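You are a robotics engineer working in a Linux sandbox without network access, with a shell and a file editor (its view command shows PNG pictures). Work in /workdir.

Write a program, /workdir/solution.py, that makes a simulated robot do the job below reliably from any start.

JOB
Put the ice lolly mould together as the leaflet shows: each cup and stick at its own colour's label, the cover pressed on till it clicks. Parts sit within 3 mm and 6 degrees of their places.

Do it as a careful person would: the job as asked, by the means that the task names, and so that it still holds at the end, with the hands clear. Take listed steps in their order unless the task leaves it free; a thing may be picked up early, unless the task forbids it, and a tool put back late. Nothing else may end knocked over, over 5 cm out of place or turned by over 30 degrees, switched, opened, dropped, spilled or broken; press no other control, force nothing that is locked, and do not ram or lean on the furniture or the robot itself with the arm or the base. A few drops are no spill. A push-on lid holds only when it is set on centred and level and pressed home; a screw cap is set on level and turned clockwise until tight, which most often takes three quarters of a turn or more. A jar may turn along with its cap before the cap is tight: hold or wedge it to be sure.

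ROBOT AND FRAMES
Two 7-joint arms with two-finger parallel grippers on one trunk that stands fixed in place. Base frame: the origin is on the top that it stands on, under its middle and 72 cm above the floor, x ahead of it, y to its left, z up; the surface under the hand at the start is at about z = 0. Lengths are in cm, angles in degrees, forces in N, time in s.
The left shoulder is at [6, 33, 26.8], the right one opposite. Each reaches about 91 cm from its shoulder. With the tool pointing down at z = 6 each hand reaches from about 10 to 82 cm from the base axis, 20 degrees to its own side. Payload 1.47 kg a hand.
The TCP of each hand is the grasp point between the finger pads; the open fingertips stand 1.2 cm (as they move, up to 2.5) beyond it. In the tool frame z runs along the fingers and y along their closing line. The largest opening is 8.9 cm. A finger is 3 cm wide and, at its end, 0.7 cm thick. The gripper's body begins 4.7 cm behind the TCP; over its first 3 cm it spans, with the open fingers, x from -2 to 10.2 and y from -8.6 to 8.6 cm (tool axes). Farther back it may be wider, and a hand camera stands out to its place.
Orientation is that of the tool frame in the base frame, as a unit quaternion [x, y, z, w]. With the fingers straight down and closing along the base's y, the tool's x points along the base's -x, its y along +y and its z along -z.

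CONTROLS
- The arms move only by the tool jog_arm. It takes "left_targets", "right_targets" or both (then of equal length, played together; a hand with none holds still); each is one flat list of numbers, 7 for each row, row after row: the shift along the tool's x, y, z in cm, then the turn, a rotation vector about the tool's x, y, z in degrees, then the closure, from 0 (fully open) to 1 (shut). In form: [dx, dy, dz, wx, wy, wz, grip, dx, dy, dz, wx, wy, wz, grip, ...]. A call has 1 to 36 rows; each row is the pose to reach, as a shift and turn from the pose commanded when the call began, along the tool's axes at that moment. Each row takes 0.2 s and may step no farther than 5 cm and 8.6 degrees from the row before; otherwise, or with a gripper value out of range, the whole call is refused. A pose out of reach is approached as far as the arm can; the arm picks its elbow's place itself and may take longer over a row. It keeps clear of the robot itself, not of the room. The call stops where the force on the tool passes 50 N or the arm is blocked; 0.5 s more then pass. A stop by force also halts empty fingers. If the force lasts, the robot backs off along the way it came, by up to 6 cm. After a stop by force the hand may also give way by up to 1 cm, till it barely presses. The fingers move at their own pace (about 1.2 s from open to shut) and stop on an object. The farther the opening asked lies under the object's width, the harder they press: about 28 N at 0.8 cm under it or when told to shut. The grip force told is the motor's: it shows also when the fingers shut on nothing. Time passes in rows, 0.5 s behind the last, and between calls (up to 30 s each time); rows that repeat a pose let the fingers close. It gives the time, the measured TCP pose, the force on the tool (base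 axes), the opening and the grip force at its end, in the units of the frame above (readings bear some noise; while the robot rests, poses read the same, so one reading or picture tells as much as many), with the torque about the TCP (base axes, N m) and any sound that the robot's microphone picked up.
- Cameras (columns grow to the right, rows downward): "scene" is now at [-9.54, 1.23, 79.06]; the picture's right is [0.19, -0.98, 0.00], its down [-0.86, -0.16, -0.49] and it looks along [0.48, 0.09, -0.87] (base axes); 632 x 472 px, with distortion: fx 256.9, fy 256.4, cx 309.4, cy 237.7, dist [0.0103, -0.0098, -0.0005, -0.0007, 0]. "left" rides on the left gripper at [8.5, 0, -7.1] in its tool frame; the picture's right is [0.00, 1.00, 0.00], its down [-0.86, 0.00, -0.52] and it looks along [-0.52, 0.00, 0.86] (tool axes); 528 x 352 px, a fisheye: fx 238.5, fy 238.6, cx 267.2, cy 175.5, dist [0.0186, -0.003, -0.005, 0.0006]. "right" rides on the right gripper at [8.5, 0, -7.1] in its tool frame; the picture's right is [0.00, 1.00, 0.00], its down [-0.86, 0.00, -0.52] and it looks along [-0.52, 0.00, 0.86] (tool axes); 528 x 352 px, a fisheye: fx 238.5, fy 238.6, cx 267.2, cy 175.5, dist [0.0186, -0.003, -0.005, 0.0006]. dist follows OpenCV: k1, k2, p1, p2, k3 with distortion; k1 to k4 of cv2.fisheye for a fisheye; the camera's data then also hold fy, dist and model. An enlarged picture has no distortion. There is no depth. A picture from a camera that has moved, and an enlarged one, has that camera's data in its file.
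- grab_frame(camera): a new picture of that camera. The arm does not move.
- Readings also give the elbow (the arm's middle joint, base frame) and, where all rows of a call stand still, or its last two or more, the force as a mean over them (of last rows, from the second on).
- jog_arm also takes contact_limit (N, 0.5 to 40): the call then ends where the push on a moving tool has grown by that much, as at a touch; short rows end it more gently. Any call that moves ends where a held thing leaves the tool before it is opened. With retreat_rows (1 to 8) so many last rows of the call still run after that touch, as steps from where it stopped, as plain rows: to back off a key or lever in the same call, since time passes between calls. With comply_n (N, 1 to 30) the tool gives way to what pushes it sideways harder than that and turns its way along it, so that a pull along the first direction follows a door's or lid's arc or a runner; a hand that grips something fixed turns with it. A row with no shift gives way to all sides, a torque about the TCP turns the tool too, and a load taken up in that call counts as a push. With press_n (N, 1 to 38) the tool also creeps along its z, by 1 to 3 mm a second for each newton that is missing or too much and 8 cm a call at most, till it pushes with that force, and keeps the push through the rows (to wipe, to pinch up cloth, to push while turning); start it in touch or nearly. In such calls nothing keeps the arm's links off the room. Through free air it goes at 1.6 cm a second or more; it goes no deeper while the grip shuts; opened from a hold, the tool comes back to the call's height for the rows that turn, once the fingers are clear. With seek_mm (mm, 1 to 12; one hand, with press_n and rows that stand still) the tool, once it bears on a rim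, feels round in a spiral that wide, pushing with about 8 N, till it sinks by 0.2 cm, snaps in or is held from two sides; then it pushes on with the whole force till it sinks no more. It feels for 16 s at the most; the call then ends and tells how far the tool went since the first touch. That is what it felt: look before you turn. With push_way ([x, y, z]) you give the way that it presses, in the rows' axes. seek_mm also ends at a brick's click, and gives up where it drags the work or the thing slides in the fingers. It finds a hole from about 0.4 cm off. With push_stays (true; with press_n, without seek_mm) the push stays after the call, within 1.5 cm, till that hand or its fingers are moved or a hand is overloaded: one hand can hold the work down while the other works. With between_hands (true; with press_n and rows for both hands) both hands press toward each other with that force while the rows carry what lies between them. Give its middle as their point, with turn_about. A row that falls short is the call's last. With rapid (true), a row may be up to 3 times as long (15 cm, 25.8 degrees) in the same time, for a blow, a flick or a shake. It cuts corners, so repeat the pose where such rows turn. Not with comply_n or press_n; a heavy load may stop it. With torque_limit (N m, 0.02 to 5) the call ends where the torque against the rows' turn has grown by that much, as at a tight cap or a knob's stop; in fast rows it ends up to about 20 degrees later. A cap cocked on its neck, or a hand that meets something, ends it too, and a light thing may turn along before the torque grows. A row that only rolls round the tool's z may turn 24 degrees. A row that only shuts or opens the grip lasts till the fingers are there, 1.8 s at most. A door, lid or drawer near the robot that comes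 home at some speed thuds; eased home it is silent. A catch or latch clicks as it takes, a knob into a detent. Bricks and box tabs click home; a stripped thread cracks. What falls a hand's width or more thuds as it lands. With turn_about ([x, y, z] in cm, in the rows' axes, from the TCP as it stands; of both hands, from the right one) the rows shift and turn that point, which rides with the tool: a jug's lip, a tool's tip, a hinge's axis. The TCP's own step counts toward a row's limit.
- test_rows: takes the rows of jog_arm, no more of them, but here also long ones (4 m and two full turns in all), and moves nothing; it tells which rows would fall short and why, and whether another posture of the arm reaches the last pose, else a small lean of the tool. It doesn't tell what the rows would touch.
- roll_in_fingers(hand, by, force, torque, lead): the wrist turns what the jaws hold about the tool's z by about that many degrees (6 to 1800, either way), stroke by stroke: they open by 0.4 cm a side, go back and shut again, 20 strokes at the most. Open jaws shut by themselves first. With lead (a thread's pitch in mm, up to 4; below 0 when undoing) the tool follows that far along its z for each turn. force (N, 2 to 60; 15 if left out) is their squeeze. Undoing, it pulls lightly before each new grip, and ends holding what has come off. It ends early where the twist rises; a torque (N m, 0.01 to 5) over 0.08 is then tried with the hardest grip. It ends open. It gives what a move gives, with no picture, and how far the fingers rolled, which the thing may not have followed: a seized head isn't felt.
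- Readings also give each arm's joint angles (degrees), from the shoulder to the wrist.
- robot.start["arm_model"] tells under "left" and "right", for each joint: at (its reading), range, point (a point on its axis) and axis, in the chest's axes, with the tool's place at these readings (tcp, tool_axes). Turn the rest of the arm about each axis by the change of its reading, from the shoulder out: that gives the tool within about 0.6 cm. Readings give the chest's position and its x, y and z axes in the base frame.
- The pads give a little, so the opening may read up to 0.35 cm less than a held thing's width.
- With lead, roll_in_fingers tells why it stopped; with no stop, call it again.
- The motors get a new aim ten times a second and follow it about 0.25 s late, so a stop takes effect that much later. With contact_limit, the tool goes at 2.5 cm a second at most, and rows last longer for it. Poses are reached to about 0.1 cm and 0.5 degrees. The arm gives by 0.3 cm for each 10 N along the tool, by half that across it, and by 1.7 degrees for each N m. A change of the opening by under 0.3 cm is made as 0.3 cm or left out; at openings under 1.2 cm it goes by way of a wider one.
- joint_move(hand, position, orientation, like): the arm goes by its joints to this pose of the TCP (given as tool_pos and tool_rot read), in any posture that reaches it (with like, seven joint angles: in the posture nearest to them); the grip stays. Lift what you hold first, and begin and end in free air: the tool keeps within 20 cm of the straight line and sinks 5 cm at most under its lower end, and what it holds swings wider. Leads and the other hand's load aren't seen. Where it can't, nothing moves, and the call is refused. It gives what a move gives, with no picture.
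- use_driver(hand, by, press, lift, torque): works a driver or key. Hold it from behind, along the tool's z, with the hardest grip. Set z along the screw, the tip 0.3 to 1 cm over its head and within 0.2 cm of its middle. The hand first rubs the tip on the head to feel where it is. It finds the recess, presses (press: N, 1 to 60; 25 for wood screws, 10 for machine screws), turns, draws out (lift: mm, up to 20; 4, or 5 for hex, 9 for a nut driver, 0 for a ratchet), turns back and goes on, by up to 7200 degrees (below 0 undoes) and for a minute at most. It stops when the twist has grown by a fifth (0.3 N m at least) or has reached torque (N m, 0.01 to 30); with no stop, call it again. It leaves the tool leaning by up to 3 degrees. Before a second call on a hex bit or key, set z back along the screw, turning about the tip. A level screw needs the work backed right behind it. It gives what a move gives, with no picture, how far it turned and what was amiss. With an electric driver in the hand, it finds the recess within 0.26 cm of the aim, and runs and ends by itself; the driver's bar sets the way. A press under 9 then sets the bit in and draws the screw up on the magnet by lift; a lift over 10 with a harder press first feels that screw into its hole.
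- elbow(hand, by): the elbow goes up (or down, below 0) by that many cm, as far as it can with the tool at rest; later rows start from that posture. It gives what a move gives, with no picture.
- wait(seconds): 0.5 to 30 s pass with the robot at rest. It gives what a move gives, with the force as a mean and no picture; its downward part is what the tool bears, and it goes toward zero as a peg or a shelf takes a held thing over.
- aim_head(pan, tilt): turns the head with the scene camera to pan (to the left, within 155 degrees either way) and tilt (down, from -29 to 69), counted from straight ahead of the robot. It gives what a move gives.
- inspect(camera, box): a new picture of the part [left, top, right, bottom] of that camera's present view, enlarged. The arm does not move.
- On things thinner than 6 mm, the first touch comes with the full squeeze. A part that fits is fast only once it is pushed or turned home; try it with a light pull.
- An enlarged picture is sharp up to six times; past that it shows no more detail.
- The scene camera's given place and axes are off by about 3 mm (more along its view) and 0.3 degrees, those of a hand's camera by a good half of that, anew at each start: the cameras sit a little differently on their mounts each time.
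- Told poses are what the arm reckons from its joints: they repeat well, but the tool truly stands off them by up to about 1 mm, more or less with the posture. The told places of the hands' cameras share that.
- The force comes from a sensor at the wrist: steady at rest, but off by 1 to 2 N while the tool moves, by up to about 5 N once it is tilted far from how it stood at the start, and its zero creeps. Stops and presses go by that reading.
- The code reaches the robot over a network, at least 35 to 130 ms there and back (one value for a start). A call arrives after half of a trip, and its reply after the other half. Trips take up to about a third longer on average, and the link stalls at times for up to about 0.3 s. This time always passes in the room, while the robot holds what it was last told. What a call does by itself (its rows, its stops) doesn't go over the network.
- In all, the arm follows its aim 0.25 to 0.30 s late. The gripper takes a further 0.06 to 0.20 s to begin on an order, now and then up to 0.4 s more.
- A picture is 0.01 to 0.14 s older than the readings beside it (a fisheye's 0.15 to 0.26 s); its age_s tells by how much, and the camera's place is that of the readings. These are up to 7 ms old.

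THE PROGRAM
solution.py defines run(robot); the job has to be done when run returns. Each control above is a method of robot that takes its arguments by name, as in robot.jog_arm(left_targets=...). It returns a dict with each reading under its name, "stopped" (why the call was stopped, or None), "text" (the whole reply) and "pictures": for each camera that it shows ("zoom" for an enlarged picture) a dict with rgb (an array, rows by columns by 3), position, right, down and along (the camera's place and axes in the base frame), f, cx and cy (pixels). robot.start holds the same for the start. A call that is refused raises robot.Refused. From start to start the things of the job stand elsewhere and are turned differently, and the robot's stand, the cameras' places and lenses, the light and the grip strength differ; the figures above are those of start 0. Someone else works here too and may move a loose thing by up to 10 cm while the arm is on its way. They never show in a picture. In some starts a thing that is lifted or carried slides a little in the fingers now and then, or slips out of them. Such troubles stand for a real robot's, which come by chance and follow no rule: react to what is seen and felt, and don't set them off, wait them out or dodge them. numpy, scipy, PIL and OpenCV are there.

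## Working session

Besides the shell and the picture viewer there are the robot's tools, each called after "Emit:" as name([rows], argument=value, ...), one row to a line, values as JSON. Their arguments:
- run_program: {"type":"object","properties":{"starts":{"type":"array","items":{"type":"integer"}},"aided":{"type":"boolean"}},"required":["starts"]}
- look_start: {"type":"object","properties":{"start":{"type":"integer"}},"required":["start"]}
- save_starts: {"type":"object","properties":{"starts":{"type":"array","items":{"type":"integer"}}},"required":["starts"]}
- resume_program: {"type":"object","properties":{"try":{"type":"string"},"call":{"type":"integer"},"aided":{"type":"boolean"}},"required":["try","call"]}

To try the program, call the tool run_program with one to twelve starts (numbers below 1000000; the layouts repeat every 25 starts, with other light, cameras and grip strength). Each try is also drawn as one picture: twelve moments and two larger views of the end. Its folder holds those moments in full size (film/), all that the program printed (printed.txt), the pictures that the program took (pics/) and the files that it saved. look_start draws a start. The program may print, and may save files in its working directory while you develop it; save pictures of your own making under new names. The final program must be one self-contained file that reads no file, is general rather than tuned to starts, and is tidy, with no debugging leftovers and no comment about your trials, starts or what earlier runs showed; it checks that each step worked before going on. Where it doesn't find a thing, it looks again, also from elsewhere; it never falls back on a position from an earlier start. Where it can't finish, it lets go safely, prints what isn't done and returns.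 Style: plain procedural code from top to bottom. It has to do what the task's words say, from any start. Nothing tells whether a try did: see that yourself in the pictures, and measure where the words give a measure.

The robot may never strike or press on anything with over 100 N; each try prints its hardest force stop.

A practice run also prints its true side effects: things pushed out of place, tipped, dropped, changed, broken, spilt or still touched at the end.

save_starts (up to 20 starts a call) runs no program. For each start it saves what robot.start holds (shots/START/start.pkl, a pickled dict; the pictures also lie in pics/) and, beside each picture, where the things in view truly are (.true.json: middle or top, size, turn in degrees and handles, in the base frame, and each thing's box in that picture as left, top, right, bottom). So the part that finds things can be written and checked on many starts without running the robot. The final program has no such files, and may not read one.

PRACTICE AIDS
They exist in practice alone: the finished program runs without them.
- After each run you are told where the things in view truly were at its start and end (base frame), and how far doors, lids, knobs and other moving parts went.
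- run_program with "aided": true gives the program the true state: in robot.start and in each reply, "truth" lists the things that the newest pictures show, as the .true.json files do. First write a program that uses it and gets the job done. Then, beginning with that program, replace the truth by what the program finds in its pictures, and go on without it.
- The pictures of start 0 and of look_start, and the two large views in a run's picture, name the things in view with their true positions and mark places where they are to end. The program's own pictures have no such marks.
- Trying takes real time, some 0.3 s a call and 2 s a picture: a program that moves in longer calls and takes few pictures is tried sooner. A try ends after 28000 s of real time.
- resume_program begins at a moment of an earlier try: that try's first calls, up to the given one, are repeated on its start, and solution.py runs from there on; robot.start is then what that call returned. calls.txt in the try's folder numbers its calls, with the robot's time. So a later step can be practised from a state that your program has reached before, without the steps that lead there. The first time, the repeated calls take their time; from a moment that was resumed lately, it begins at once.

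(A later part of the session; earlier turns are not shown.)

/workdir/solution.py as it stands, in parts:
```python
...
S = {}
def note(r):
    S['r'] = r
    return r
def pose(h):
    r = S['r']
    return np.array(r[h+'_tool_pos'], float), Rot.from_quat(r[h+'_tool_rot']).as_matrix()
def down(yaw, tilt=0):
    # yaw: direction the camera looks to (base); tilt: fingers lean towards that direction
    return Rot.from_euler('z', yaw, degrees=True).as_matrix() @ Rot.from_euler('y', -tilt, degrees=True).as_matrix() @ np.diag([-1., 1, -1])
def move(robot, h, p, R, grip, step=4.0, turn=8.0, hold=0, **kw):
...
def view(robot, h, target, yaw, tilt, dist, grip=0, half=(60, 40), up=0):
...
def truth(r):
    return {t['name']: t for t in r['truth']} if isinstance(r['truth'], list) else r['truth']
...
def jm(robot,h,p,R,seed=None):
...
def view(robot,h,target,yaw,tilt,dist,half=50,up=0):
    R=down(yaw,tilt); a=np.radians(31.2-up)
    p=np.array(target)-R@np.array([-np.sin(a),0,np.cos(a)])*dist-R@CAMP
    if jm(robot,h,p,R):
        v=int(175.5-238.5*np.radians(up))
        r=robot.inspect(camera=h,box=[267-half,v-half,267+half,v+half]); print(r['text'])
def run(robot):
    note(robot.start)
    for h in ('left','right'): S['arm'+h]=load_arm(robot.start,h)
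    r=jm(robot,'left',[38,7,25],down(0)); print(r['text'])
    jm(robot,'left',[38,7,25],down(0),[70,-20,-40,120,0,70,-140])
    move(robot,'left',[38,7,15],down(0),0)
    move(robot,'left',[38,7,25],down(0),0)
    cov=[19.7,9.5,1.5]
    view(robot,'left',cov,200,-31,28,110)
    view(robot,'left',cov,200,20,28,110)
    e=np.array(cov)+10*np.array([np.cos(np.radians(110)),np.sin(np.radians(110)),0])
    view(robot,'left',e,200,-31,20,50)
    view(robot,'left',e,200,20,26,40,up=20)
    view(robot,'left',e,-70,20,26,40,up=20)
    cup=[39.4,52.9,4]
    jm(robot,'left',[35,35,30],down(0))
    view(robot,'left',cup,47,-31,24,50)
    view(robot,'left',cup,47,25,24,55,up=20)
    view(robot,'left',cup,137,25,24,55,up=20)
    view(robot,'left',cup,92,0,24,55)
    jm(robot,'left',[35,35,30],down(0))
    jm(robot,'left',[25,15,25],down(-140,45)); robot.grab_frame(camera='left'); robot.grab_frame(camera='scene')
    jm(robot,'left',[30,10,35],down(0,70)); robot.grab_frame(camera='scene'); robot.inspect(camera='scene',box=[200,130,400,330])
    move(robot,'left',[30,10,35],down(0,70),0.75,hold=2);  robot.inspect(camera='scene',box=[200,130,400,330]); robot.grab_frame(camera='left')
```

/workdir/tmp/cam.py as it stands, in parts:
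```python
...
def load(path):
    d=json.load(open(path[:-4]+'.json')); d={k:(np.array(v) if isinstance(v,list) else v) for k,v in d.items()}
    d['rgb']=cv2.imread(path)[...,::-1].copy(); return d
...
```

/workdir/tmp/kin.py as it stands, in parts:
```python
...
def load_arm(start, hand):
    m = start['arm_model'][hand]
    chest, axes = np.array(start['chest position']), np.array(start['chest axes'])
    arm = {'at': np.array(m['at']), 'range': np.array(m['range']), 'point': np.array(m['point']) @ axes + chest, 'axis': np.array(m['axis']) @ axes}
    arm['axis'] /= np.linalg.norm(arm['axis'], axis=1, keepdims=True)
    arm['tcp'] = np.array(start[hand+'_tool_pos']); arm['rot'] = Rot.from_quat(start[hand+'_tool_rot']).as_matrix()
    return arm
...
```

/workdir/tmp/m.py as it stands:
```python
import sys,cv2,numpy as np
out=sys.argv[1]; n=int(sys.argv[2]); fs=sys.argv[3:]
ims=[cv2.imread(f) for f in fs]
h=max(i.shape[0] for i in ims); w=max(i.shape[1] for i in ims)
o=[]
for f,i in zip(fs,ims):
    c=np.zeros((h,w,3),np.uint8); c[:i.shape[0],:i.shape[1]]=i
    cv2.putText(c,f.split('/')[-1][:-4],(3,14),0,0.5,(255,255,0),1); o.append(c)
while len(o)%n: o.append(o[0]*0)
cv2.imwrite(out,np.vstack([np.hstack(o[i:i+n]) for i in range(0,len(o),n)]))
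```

View /workdir/tmp/a.png

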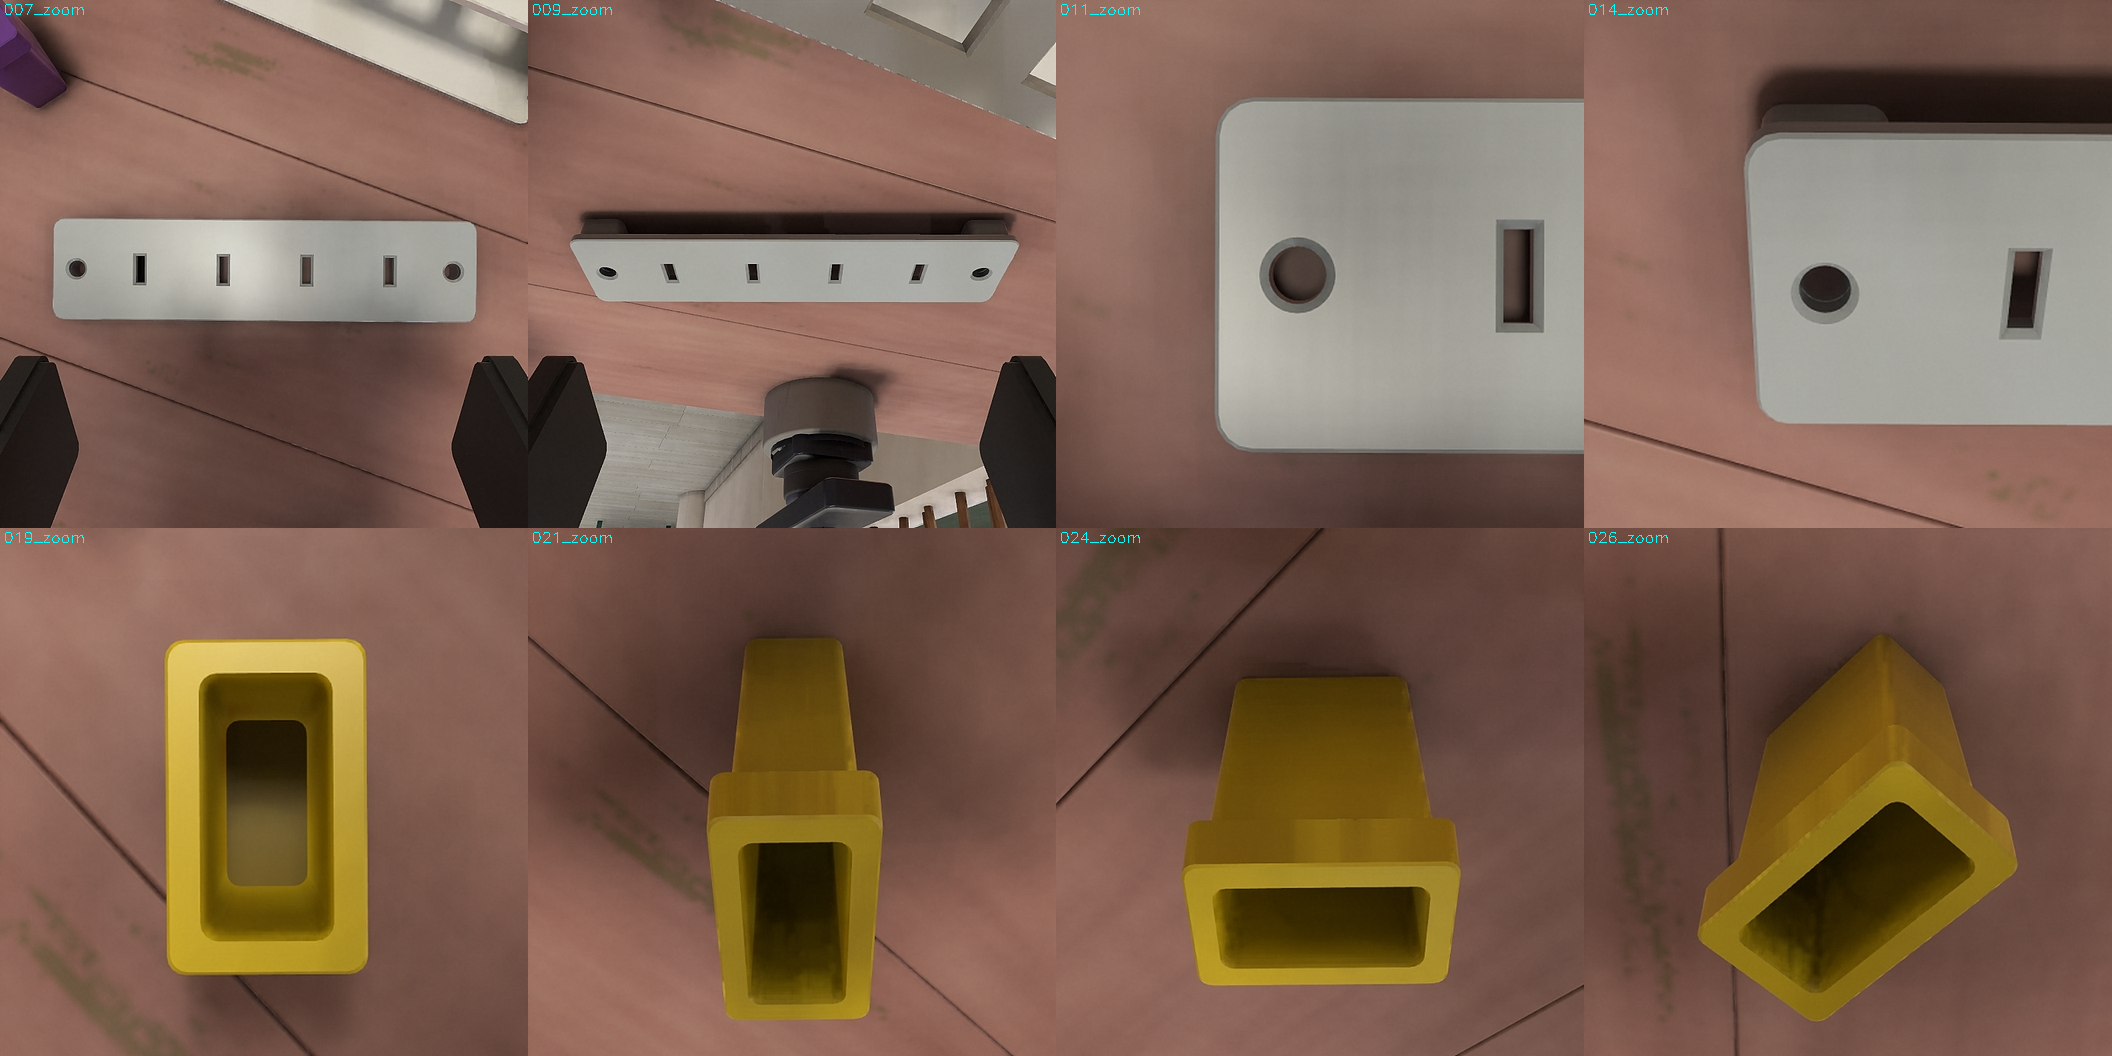

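View /workdir/tmp/b.png

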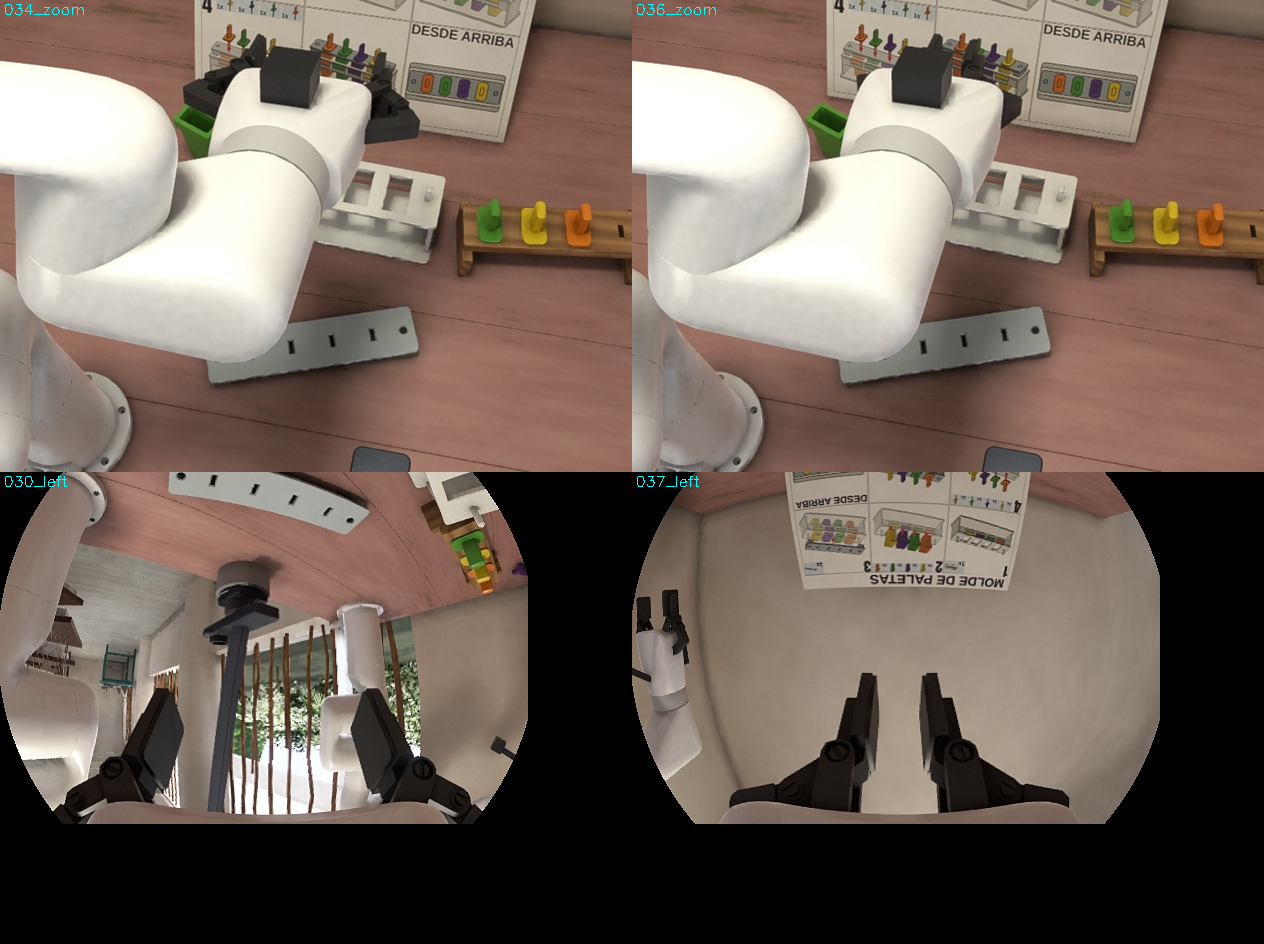

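```bash
cd /workdir
python3 - <<'E'
s=open('/workdir/solution.py').read()
open('/workdir/tmp/x2.py','w').write(s[:s.index('def run(robot)')])
E
cat tmp/x2.py > solution.py; cat >> solution.py <<'E'
def T(name):
    t=truth(S['r']).get(name); print('   truth',t); return t
def extra(r):
    print('   ',[l for l in r['text'].split('\n') if not l.startswith(('left_','right_','chest','head','time'))])
def zoom(robot,h,u,v,half): return robot.inspect(camera=h,box=[u-half,v-half,u+half,v+half])
def run(robot):
    note(robot.start)
    for h in ('left','right'): S['arm'+h]=load_arm(robot.start,h)
    rk=np.array([38.1,9.7,0]); a=np.radians(87); ax=np.array([np.cos(a),np.sin(a),0]); Z=np.array([0,0,1.])
    for name,c,yaw,k in (('orange',[35.3,41.9,0],11,-6.9),('green',[43.6,28.3,0],-22,-2.3),('purple',[26,26.4,0],-37,2.3),('yellow',[39.4,52.9,0],-43,6.9)):
        c=np.array(c); R=down(yaw)
        jm(robot,'left',c+20*Z,R)
        move(robot,'left',c+8.7*Z,R,0.15,step=2)
        move(robot,'left',c+8.7*Z,R,0.55,hold=5)
        move(robot,'left',c+21*Z,R,0.55,step=2)
        p=rk+k*ax; R=down(87)
        jm(robot,'left',p+21*Z,R)
        move(robot,'left',p+17*Z,R,0.55,step=2)
        if name in('orange','yellow'): zoom(robot,'left',267,176,120)
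        r=move(robot,'left',p+8.5*Z,R,0.55,step=1,contact_limit=4); extra(r)
        p,R=pose('left'); move(robot,'left',p,R,0.15,hold=3); move(robot,'left',p+12*Z,R,0.15,step=2)
    zoom(robot,'left',267,176,120); print(S['r']['truth'])
    c=np.array([19.7,9.5,0]); R=down(110)
    jm(robot,'left',c+18*Z,R)
    move(robot,'left',c+3.0*Z,R,0.1,step=2)
    move(robot,'left',c+3.0*Z,R,0.55,hold=5)
    move(robot,'left',c+18*Z,R,0.55,step=2)
    robot.grab_frame(camera='left')
    R=down(87); jm(robot,'left',rk+16*Z+[-10,0,0],R); robot.grab_frame(camera='left')
    move(robot,'left',rk+13.5*Z,R,0.55,step=2); robot.grab_frame(camera='left')
    r=move(robot,'left',rk+9*Z,R,0.55,step=.5,contact_limit=6); extra(r)
    note(robot.inspect(camera='scene',box=[260,170,360,250])); T('lolly mould cover')
E
```

```text
(no output)
```

Emit:
run_program(starts=[1], aided=true)

```text
start 1: the program ran to its end; ended at 116 s after 50 calls; force stops 0; side effects: lolly cover is still touched; picture: runs/008_start1/film.png
truly, at the start (base frame, cm): ice lolly rack middle [38.1, 9.7, 4.7], turned 87.0 degrees; orange lolly cup middle [35.3, 41.9, 3.8], turned 11.0 degrees; orange lolly stick middle [37.5, -18.1, 5.2], turned -83.0 degrees; green lolly cup middle [43.6, 28.3, 3.8], turned 158.0 degrees; green lolly stick middle [36.2, -8.1, 5.2], turned -83.0 degrees; purple lolly cup middle [26.0, 26.4, 3.8], turned -37.0 degrees; purple lolly stick middle [50.5, -33.7, 1.6], turned 53.0 degrees; yellow lolly cup middle [39.4, 52.9, 3.8], turned -43.0 degrees; yellow lolly stick middle [36.8, -13.1, 5.2], turned -83.0 degrees; lolly mould cover middle [19.7, 9.5, 1.0], turned 110.0 degrees; wooden drying stand middle [37.2, -15.6, 2.9], turned -83.0 degrees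; leaflet middle [62.3, 11.4, 13.3], turned -91.0 degrees
truly, at the end (base frame, cm): ice lolly rack middle [38.1, 9.7, 4.7], turned 87.0 degrees; orange lolly cup middle [37.7, 2.8, 4.6], turned 87.0 degrees; orange lolly stick middle [37.5, -18.1, 5.2], turned -83.0 degrees; green lolly cup middle [38.0, 7.4, 4.6], turned -93.0 degrees; green lolly stick middle [36.2, -8.1, 5.2], turned -83.0 degrees; purple lolly cup middle [38.2, 12.0, 4.6], turned 87.0 degrees; purple lolly stick middle [50.5, -33.7, 1.6], turned 53.0 degrees; yellow lolly cup middle [38.5, 16.5, 4.6], turned 87.0 degrees; yellow lolly stick middle [36.8, -13.1, 5.2], turned -83.0 degrees; lolly mould cover middle [38.1, 9.7, 8.0], turned 87.0 degrees; leaflet middle [62.3, 11.4, 13.3], turned -91.0 degrees; wooden drying stand middle [37.2, -15.6, 2.9], turned -83.0 degrees
entre': [50.5, -33.7, 1.6], 'size': [2.8, 4.8, 9.2], 'yaw': 53.0, 'tilt': 104, 'foot_top_z': [-0.9, 4.1]}, {'name': 'yellow lolly cup', 'centre': [38.5, 16.6, 4.6], 'size': [3.3, 5.5, 7.6], 'yaw': 87.0, 'tilt': 0, 'foot_top_z': [0.8, 8.4]}, {'name': 'yellow lolly stick', 'centre': [36.8, -13.1, 5.2], 'size': [2.8, 4.8, 9.2], 'yaw': -83.0, 'tilt': 0, 'foot_top_z': [0.6, 9.8]}, {'name': 'lolly mould cover', 'centre': [19.7, 9.5, 1.0], 'size': [23.4, 5.6, 1.9], 'yaw': 110.0, 'tilt': 0, 'foot_top_z': [0.0, 1.9]}, {'name': 'leaflet', 'centre': [62.3, 11.4, 13.3], 'size': [42.0, 19.3, 26.5], 'yaw': -91.0, 'tilt': 0, 'foot_top_z': [0.0, 26.5]}, {'name': 'wooden drying stand', 'centre': [37.2, -15.6, 2.9], 'size': [21.0, 8.0, 5.8], 'yaw': -83.0, 'tilt': 0, 'foot_top_z': [0.0, 5.8]}]
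jm left [19.7  9.5 18. ] like [ 61. -38.  -1. 158.  -1.  60. -10.] dq [-1.2 -0.1  1.2  0.1  0.9 -0.1 -0.7] err [-0.04  0.01  0.02] [-0.07 -0.09 -0.05] fk [ 0.05 -0.06  0.02] None 103.1
move left [19.7  9.5  3. ] err [ 0.01 -0.03 -0.05] [ 0.    0.   -0.05] F [-0.3, 0.2, 0.0] w 8.05 0.1 None [58.5, -10.7, 1.4, 168.9, 0.6, 21.8, -10.7] t 105.3
move left [19.7  9.5  3. ] err [-0.01 -0.01 -0.05] [ 0.    0.   -0.05] F [-0.5, 0.3, 0.4] w 5.6 27.8 None [58.6, -10.8, 1.4, 169.0, 0.6, 21.7, -10.7] t 107.9
move left [19.7  9.5 18. ] err [-0.02  0.07 -0.01] [ 0.    0.   -0.05] F [-0.2, 0.1, -0.9] w 5.6 28.0 None [59.4, -38.2, 0.3, 158.2, 0.2, 60.0, -10.5] t 110.1
jm left [28.1  9.7 16. ] like [ 44. -24.   2. 152.   1.  52. -47.] dq [-0.7  0.1  0.7 -0.1  0.7 -0.  -0.7] err [ 0.   -0.06  0.02] [-0.16  0.17 -0.08] fk [ 0.01 -0.02 -0.02] None 111.8
move left [38.1  9.7 13.5] err [ 0.04  0.   -0.01] [-0.16  0.17  0.  ] F [-0.1, 0.0, -0.8] w 5.6 27.9 None [38.5, -6.1, -2.7, 140.2, 0.0, 45.8, -57.1] t 113.7
move left [38.1  9.7  9. ] err [ 0.05 -0.01  0.98] [ 0.08 -0.08  0.  ] F [0.4, -0.7, -1.8] w 5.6 28.0 stopped in row 9 (left hand): the force on the tool changed by as much as was asked; the commanded pose now lies on the row's line, as far along as the tool got [38.3, -1.6, -2.3, 142.3, -0.3, 39.3, -56.7] t 116.2
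    ["left joints allow a turn about the tool's z of: [110.0, -230.0]", 'heard: snap', "stopped in row 9 (left hand): the force on the tool changed by as much as was asked; the commanded pose now lies on the row's line, as far along as the tool got"]
   truth {'name': 'lolly mould cover', 'centre': [38.1, 9.7, 8.0], 'size': [23.4, 5.6, 1.9], 'yaw': 87.0, 'tilt': 0, 'foot_top_z': [7.0, 9.0]}
```

```bash
cd /workdir; grep -E "^(jm|move|refused|    \[)" runs/008_start1/printed.txt | head -12| cut -c1-330; P=runs/008_start1/pics; ls $P | grep png | tr '\n' ' '; python3 tmp/m.py tmp/a.png 3 $(ls $P/*.png | tail -7 | head -6); tail -4 runs/008_start1/calls.txt
```

```text
jm left [35.3 41.9 20. ] like [-21. -31.   4. 150.   2.  61. 172.] dq [-1.5 -0.2  1.3  0.2  1.  -0.2 -1. ] err [-0.01  0.   -0.03] [-0.09 -0.24 -0.22] fk [ 0.01 -0.    0.02] None 6.9
move left [35.3 41.9  8.7] err [0.02 0.05 0.02] [-0.09 -0.24 -0.22] F [-0.4, 0.1, -0.1] w 7.6 0.0 None [-23.5, -17.2, 7.1, 160.7, 3.7, 36.3, 171.0] t 8.7
move left [35.3 41.9  8.7] err [0.01 0.04 0.02] [-0.09 -0.24 -0.22] F [-0.4, 0.1, 0.0] w 5.53 27.7 None [-23.5, -17.2, 7.1, 160.7, 3.7, 36.3, 171.1] t 11.1
move left [35.3 41.9 21. ] err [ 0.01 -0.02  0.08] [-0.09 -0.24 -0.22] F [0.0, 0.1, -0.5] w 5.53 27.7 None [-22.4, -32.2, 4.9, 149.1, 3.1, 62.8, 171.1] t 13.1
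jm left [37.7  2.8 21. ] like [ 42.  -5.   2. 125.   0.  59. -50.] dq [-7.7  0.1  7.6 -0.2  0.8  0.  -0.4] err [-0.04 -0.08 -0.03] [0.   0.   0.08] fk [ 0.01 -0.09  0.05] None 18.3
move left [37.74  2.81 17.  ] err [ 0.   -0.01 -0.02] [0.   0.   0.25] F [-0.3, -0.1, -0.1] w 5.53 27.6 None [33.8, -1.9, 9.7, 129.2, 0.4, 52.7, -49.5] t 19.4
move left [37.74  2.81  8.5 ] err [ 0.02 -0.04  1.  ] [0.   0.   0.25] F [-0.5, 0.2, 0.6] w 5.53 28.2 stopped in row 9 (left hand): the force on the tool changed by as much as was asked; the commanded pose now lies on the row's line, as far along as the tool got [33.6, 6.1, 10.0, 134.0, -1.6, 40.1, -48.0] t 23.5
    ["left joints allow a turn about the tool's z of: [130.0, -220.0]", "stopped in row 9 (left hand): the force on the tool changed by as much as was asked; the commanded pose now lies on the row's line, as far along as the tool got"]
move left [37.76  2.77  9.5 ] err [0. 0. 0.] [0. 0. 0.] F [-0.1, 0.0, -0.2] w 7.55 0.0 None [33.6, 6.1, 10.0, 133.9, -1.6, 40.1, -48.0] t 25.5
move left [37.76  2.77 21.5 ] err [-0.02  0.01  0.  ] [0. 0. 0.] F [-0.2, 0.1, -0.3] w 7.55 0.2 None [33.0, -5.2, 10.4, 124.8, 1.1, 60.3, -50.0] t 27.3
jm left [43.6 28.3 20. ] like [  6. -16.   1. 138.   0.  58. 165.] dq [-2.3 -0.   2.2 -0.1  0.7  0.1 -0.6] err [0.01 0.01 0.02] [-0.11  0.02  0.1 ] fk [-0.   -0.02  0.03] None 32.4
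move left [43.6 28.3  8.7] err [-0.01  0.    0.01] [-0.09  0.13 -0.01] F [-0.2, 0.3, 0.0] w 7.55 0.1 None [3.1, -3.0, 4.0, 146.5, 0.4, 36.6, 164.7] t 34.2
000_left.png 000_right.png 000_scene.png 010_zoom.png 050_zoom.png 055_zoom.png 061_left.png 064_left.png 066_left.png 068_zoom.png 47 113.7 s jog_arm
48 113.7 s grab_frame
49 116.2 s jog_arm
50 116.3 s inspect
```

View /workdir/tmp/a.png

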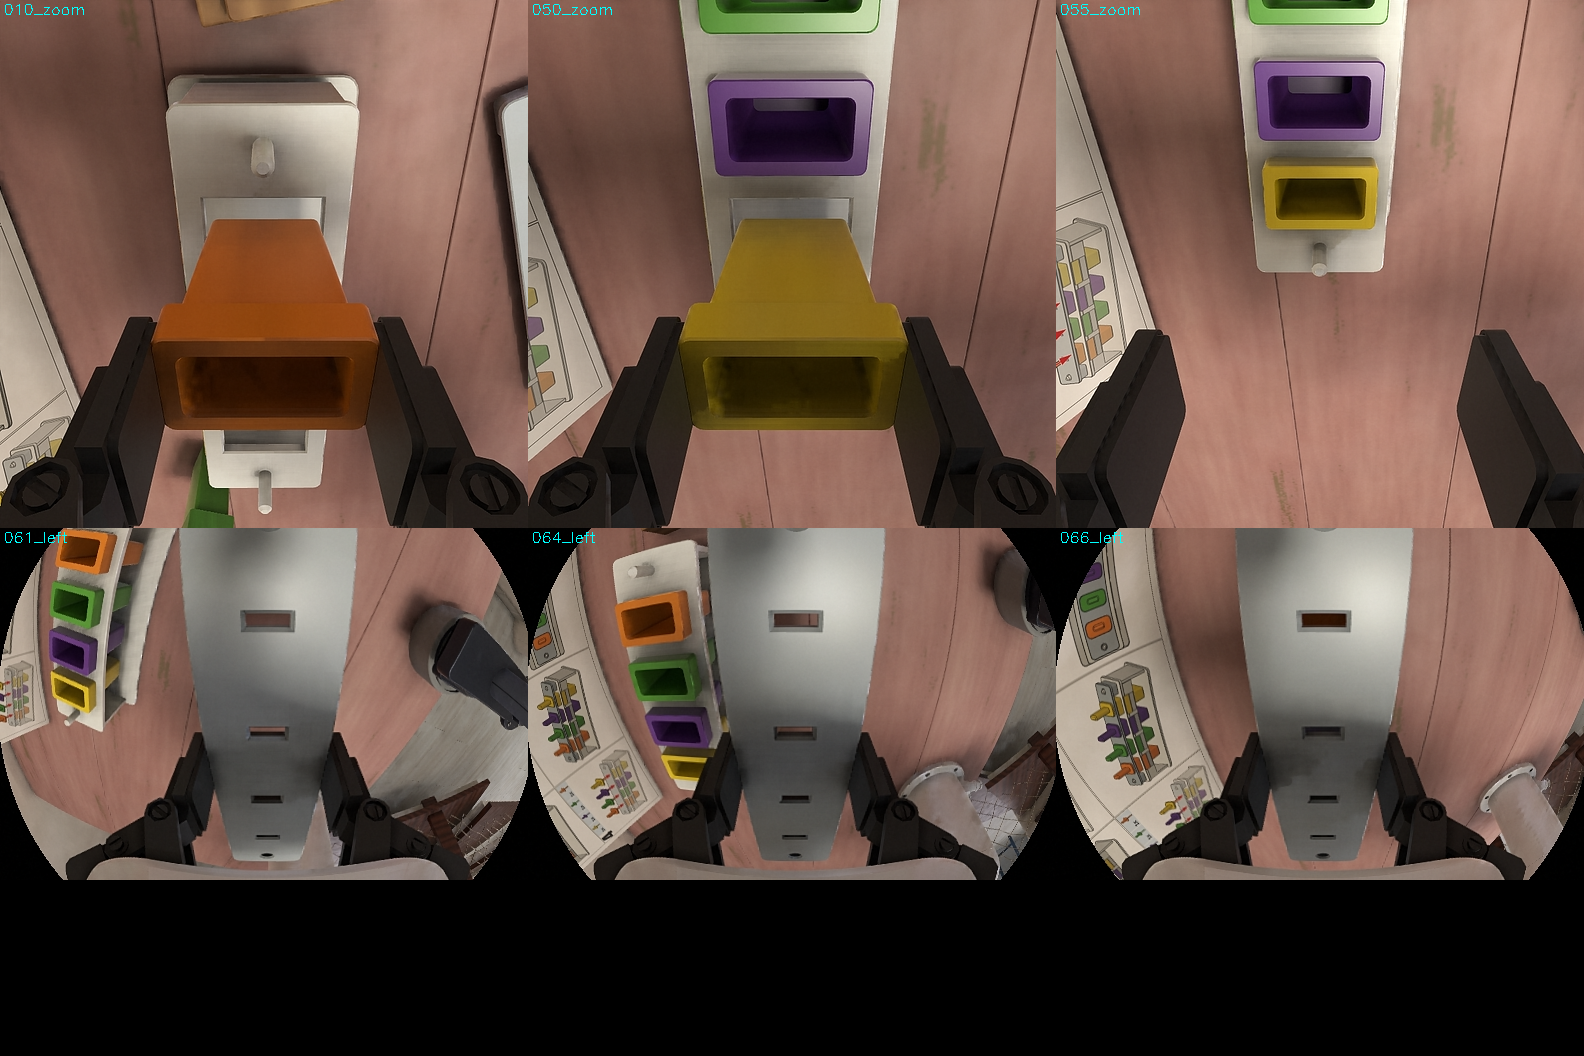

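```bash
cd /workdir; python3 - <<'E'
s=open('/workdir/solution.py').read()
open('/workdir/tmp/x2.py','w').write(s[:s.index('def run(robot)')])
E
cat tmp/x2.py > solution.py; cat >> solution.py <<'E'
def run(robot):
    note(robot.start); print(robot.start.keys())
    st=pickle.load(open('/workdir/shots/1/start.pkl','rb'))
    for h in ('left','right'): S['arm'+h]=load_arm(st,h)
    rk=np.array([38.1,9.7,0]); a=np.radians(87); ax=np.array([np.cos(a),np.sin(a),0]); Z=np.array([0,0,1.])
    p,R=pose('left'); extra(move(robot,'left',p,R,0.15,hold=3)); move(robot,'left',p+12*Z,R,1,step=2,hold=3)
    zoom(robot,'left',267,176,120)
    r=move(robot,'left',p+2.5*Z,R,1,step=2)
    r=move(robot,'left',p+0*Z,R,1,step=.5,contact_limit=25); extra(r)
    move(robot,'left',p+15*Z,R,1,step=2)
    jm(robot,'left',[30,40,22],down(0))
    for g in (1,.75,.5,.25,0):
        move(robot,'left',[30,40,22],down(0),g,hold=3); zoom(robot,'left',267,240,110)
    for name,c,k in (('green',[36.2,-8.1,0],-2.3),):
        c=np.array(c); R=down(7)
        jm(robot,'right',c+20*Z,R,[[40,-20,-10,130,0,70,-150]])
        move(robot,'right',c+20*Z,R,0.7,hold=3); zoom(robot,'right',267,176,100)
        move(robot,'right',c+9.3*Z,R,0.7,step=2)
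        move(robot,'right',c+9.3*Z,R,1,hold=5)
        move(robot,'right',c+20*Z,R,1,step=1)
        p=rk+k*ax; R=down(-3)
        jm(robot,'right',p+[-10,0,25],R)
        view(robot,'left',p+[-10,0,21],-90,50,22,70,up=10)
        view(robot,'left',p+[-10,0,28],-90,50,32,100,up=10)
        jm(robot,'left',[30,40,25],down(0))
        jm(robot,'right',p+21*Z,R)
        move(robot,'right',p+18.3*Z,R,1,step=2)
        zoom(robot,'right',267,190,90)
        r=move(robot,'right',p+12*Z,R,1,step=.5,contact_limit=4); extra(r)
        p,R=pose('right'); move(robot,'right',p,R,0.7,hold=3); move(robot,'right',p+12*Z,R,0.7,step=2)
        note(zoom(robot,'right',267,176,100)); T('green lolly stick')
    print('posture into the wall'); jm(robot,'right',[25,-10,20],down(0),[[-30,-50,60,150,50,70,-170]])
    print(S['r']['right_elbow'])
    print('through leaflet'); jm(robot,'left',[62,45,14],down(0)); jm(robot,'left',[62,-20,14],down(0))
    note(robot.grab_frame(camera='scene')); T('leaflet')
E
```

```text
(no output)
```

Emit:
resume_program(try="runs/008_start1", call=50, aided=true)

```text
start 1: the program ran to its end; ended at 177 s after 40 calls; force stops 0; side effects: none; picture: runs/009_start1/film.png
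truly, at the start (base frame, cm): ice lolly rack middle [38.1, 9.7, 4.7], turned 87.0 degrees; orange lolly cup middle [35.3, 41.9, 3.8], turned 11.0 degrees; orange lolly stick middle [37.5, -18.1, 5.2], turned -83.0 degrees; green lolly cup middle [43.6, 28.3, 3.8], turned 158.0 degrees; green lolly stick middle [36.2, -8.1, 5.2], turned -83.0 degrees; purple lolly cup middle [26.0, 26.4, 3.8], turned -37.0 degrees; purple lolly stick middle [50.5, -33.7, 1.6], turned 53.0 degrees; yellow lolly cup middle [39.4, 52.9, 3.8], turned -43.0 degrees; yellow lolly stick middle [36.8, -13.1, 5.2], turned -83.0 degrees; lolly mould cover middle [19.7, 9.5, 1.0], turned 110.0 degrees; wooden drying stand middle [37.2, -15.6, 2.9], turned -83.0 degrees; leaflet middle [62.3, 11.4, 13.3], turned -91.0 degrees
truly, at the end (base frame, cm): ice lolly rack middle [38.2, 9.7, 4.7], turned 87.0 degrees; orange lolly cup middle [37.8, 2.8, 4.6], turned 87.0 degrees; orange lolly stick middle [37.5, -18.1, 5.2], turned -83.0 degrees; green lolly cup middle [38.1, 7.4, 4.6], turned -93.0 degrees; green lolly stick middle [38.0, 7.5, 8.4], turned -93.0 degrees; purple lolly cup middle [38.4, 12.0, 4.6], turned 87.0 degrees; purple lolly stick middle [50.5, -33.7, 1.6], turned 53.0 degrees; yellow lolly cup middle [38.6, 16.5, 4.6], turned 87.0 degrees; yellow lolly stick middle [36.8, -13.1, 5.2], turned -83.0 degrees; lolly mould cover middle [38.2, 9.7, 8.0], turned 87.0 degrees; wooden drying stand middle [37.2, -15.6, 2.9], turned -83.0 degrees; leaflet middle [62.3, 11.4, 13.3], turned -91.0 degrees
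.4
3.40 times; it has an f, cx and cy of its own
jm left [28.  26.8 40.3] like [ 22. -57. -31. 139.  24.  91.  94.] dq [ 0.9 -0.7 -0.3  0.2 -0.6 -0.6  0.8] err [0.01 0.04 0.03] [ 0.06 -0.15  0.25] fk [ 0.02 -0.04 -0.05] None 158.9
2.18 times; it has an f, cx and cy of its own
jm left [30 40 25] like [-18. -47.   1. 151.   1.  76. 163.] dq [-1.8  0.1  1.4 -0.1  1.1  0.1 -1.2] err [-0.02  0.01 -0.02] [-0.23  0.11  0.11] fk [ 0.06 -0.    0.06] None 161.1
jm right [38.   7.4 21. ] like [  50.   10.    2.  108.   -0.   62. -125.] dq [-4.8  0.   5.1  0.  -0.8  0.1  0.6] err [-0.07 -0.    0.02] [0.01 0.23 0.14] fk [ 0.02 -0.06 -0.02] None 162.9
move right [37.98  7.4  18.3 ] err [ 0.05 -0.    0.1 ] [0.01 0.23 0.02] F [0.1, -0.5, -0.5] w 1.0 28.0 None [45.0, 11.2, 7.0, 110.6, -1.4, 58.4, -124.4] t 164.7
move right [37.98  7.4  12.  ] err [0.01 0.06 0.43] [0.01 0.23 0.02] F [0.3, -0.5, 0.8] w 1.0 27.8 stopped in row 13 (right hand): the force on the tool changed by as much as was asked; the commanded pose now lies on the row's line, as far along as the tool got [49.2, 15.8, 2.5, 114.9, -0.7, 49.4, -124.9] t 168.2
    ["right joints allow a turn about the tool's z of: [340.0, -50.0]", "stopped in row 13 (right hand): the force on the tool changed by as much as was asked; the commanded pose now lies on the row's line, as far along as the tool got"]
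move right [37.99  7.46 12.43] err [ 0.    0.   -0.01] [0. 0. 0.] F [0.5, 0.0, -0.1] w 2.67 0.0 None [49.2, 15.8, 2.5, 114.9, -0.7, 49.4, -124.9] t 170.0
move right [37.99  7.46 24.43] err [-0.07 -0.03 -0.01] [0. 0. 0.] F [-0.1, -0.6, -0.5] w 2.67 0.1 None [48.0, 8.1, 3.9, 104.4, -0.5, 67.6, -125.0] t 172.1
   truth {'name': 'green lolly stick', 'centre': [38.0, 7.5, 8.4], 'size': [2.8, 4.8, 9.2], 'yaw': -93.0, 'tilt': 0, 'foot_top_z': [3.8, 13.0]}
posture into the wall
jm right [ 25 -10  20] like [ -15.  -60.   53.  148.   44.   81. -170.] dq [ 4.2  4.  -2.3  0.7 -3.1 -3.4  3.1] err [ 0.03 -0.03  0.03] [ 0.34  0.11 -0.11] fk [-0.05 -0.01  0.02] None 174.2
[-14.98, -24.6, 46.21]
through leaflet
jm left [62 45 14] like [-13.  24.   1.  99.  -0.  56. 168.] dq [ 1.4  0.2 -1.6 -0.3  1.   0.3 -0.6] err [ 0.03 -0.03 -0.02] [-0.34  0.11  0.  ] fk [0.04 0.01 0.03] None 176.6
refused it found no way there; nothing moved [  43.   56.    0.   49.   -0.   72. -136.] [False False False False False]
   truth {'name': 'leaflet', 'centre': [62.3, 11.4, 13.3], 'size': [42.0, 19.3, 26.5], 'yaw': -91.0, 'tilt': 0, 'foot_top_z': [0.0, 26.5]}
```

```bash
cd /workdir; grep -E "^(jm|move|refused|    \[|dict)" runs/009_start1/printed.txt | head -22| cut -c1-200; P=runs/009_start1/pics; ls $P | grep png | tr '\n' ' '; python3 tmp/m.py tmp/a.png 3 $(ls $P/*zoom.png | tail -11 | sed -n '1p;2p;6p;7p;8p;9p;10p;11p;4p')
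```

```text
dict_keys(['stopped', 'text', 'time_s', 'left_tool_pos', 'left_tool_rot', 'left_wrist_force', 'left_torque', 'left_grip_width', 'left_gripper_force', 'left_joint angles', 'left_elbow', 'right_tool_pos
move left [38.13  9.69  9.97] err [0.   0.01 0.09] [0. 0. 0.] F [-0.1, 0.0, -0.3] w 7.55 0.1 None [38.4, -1.8, -2.3, 142.3, -0.3, 39.5, -56.8] t 118.1
    ["left joints allow a turn about the tool's z of: [110.0, -230.0]"]
move left [38.13  9.69 21.97] err [0.   0.06 0.07] [-0.24  0.25 -0.  ] F [-0.3, 0.2, -0.1] w 0.0 22.7 None [37.7, -13.3, -1.8, 132.2, -0.2, 61.1, -57.0] t 120.5
move left [38.13  9.69 12.47] err [-0.06  0.04  0.07] [0. 0. 0.] F [-0.2, 0.2, -0.2] w 0.0 22.2 None [37.3, -5.0, -1.3, 141.0, -0.3, 44.1, -56.8] t 122.2
move left [38.13  9.69  9.97] err [ 0.02 -0.04  1.44] [-0.08 -0.08 -0.  ] F [-0.6, 0.3, 1.8] w 0.0 22.3 stopped in row 5 (left hand): the force on the tool changed by as much as was asked; the command
    ["left joints allow a turn about the tool's z of: [120.0, -230.0]", "stopped in row 5 (left hand): the force on the tool changed by as much as was asked; the commanded pose now lies on the row's l
move left [38.13  9.69 24.97] err [-0.01  0.08 -0.03] [0.17 0.16 0.  ] F [-0.1, 0.1, -0.4] w 0.0 22.3 None [36.5, -14.7, -0.6, 128.6, -0.3, 66.2, -56.9] t 126.1
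jm left [30 40 22] like [-18. -46.   1. 156.   1.  70. 163.] dq [-2.  -0.1  1.8  0.   1.4 -0.  -1.4] err [-0.01  0.   -0.03] [-0.11 -0.11  0.  ] fk [ 0.04 -0.05  0.02] None 131.1
move left [30 40 22] err [ 0.   -0.01 -0.01] [-0.11 -0.11 -0.11] F [-0.1, 0.0, 0.2] w 0.0 22.6 None [-19.7, -46.2, 2.9, 155.8, 2.3, 70.3, 161.4] t 132.6
move left [30 40 22] err [ 0.   -0.01 -0.02] [-0.11 -0.11 -0.11] F [-0.1, 0.0, 0.3] w 2.2 0.0 None [-19.7, -46.2, 2.9, 155.8, 2.3, 70.3, 161.4] t 134.5
move left [30 40 22] err [ 0.   -0.01 -0.02] [-0.11 -0.11 -0.11] F [0.0, 0.0, 0.1] w 4.47 0.0 None [-19.7, -46.2, 2.9, 155.8, 2.3, 70.3, 161.4] t 136.4
move left [30 40 22] err [ 0.   -0.01 -0.03] [-0.11 -0.11 -0.11] F [-0.1, -0.1, 0.3] w 6.67 0.1 None [-19.7, -46.2, 2.9, 155.8, 2.3, 70.3, 161.4] t 138.5
move left [30 40 22] err [ 0.   -0.01 -0.03] [-0.11 -0.11 -0.11] F [-0.2, 0.1, 0.2] w 8.88 0.0 None [-19.7, -46.2, 2.9, 155.8, 2.3, 70.3, 161.4] t 140.6
jm right [36.2 -8.1 20. ] like [  44.  -13.   -4.  135.   -1.   58. -147.] dq [-0.7 -0.2  0.6  0.1  0.2 -0.  -0.1] err [ 0.02 -0.09  0.02] [ 0.11  0.01 -0.23] fk [-0.03  0.03  0.02] None 142.9
move right [36.2 -8.1 20. ] err [ 0.    0.   -0.02] [ 0.11  0.01 -0.23] F [0.3, -0.2, -0.6] w 2.65 0.0 None [43.3, -13.1, -3.7, 135.6, -0.9, 57.5, -146.6] t 146.1
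move right [36.2 -8.1  9.3] err [ 0.   -0.02 -0.02] [ 0.11  0.01 -0.23] F [0.2, -0.5, -0.2] w 2.65 0.0 None [43.0, -1.7, -3.5, 143.8, -0.1, 37.9, -147.3] t 148.0
move right [36.2 -8.1  9.3] err [-0.01 -0.04 -0.03] [ 0.11  0.01 -0.23] F [0.2, -0.5, -0.4] w 1.0 27.7 None [43.0, -1.7, -3.6, 143.9, -0.1, 37.9, -147.3] t 150.4
move right [36.2 -8.1 20. ] err [-0.03  0.    0.05] [ 0.11  0.01 -0.23] F [0.1, -0.3, -0.9] w 1.0 28.3 None [42.5, -13.2, -2.9, 135.6, -0.7, 57.6, -146.7] t 153.2
jm right [28.   7.4 25. ] like [  59.   -3.    2.  116.    0.   66. -116.] dq [-8.5 -0.   8.4  0.1  0.5  0.1 -0.5] err [-0.02 -0.04 -0.02] [0.01 0.23 0.14] fk [-0.06 -0.05 -0.07] None 155.4
jm left [28.  17.3 30. ] like [ 36. -65. -30. 161.  22.  64. 100.] dq [-0.6  0.5  0.7 -0.1  0.8  0.2 -0.6] err [ 0.01 -0.08  0.02] [ 0.13  0.   -0.  ] fk [0.03 0.03 0.01] None 157.4
jm left [28.  26.8 40.3] like [ 22. -57. -31. 139.  24.  91.  94.] dq [ 0.9 -0.7 -0.3  0.2 -0.6 -0.6  0.8] err [0.01 0.04 0.03] [ 0.06 -0.15  0.25] fk [ 0.02 -0.04 -0.05] None 158.9
069_zoom.png 073_zoom.png 080_zoom.png 083_zoom.png 085_zoom.png 087_zoom.png 089_zoom.png 093_zoom.png 100_zoom.png 102_zoom.png 107_zoom.png 112_zoom.png 116_scene.png 
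```

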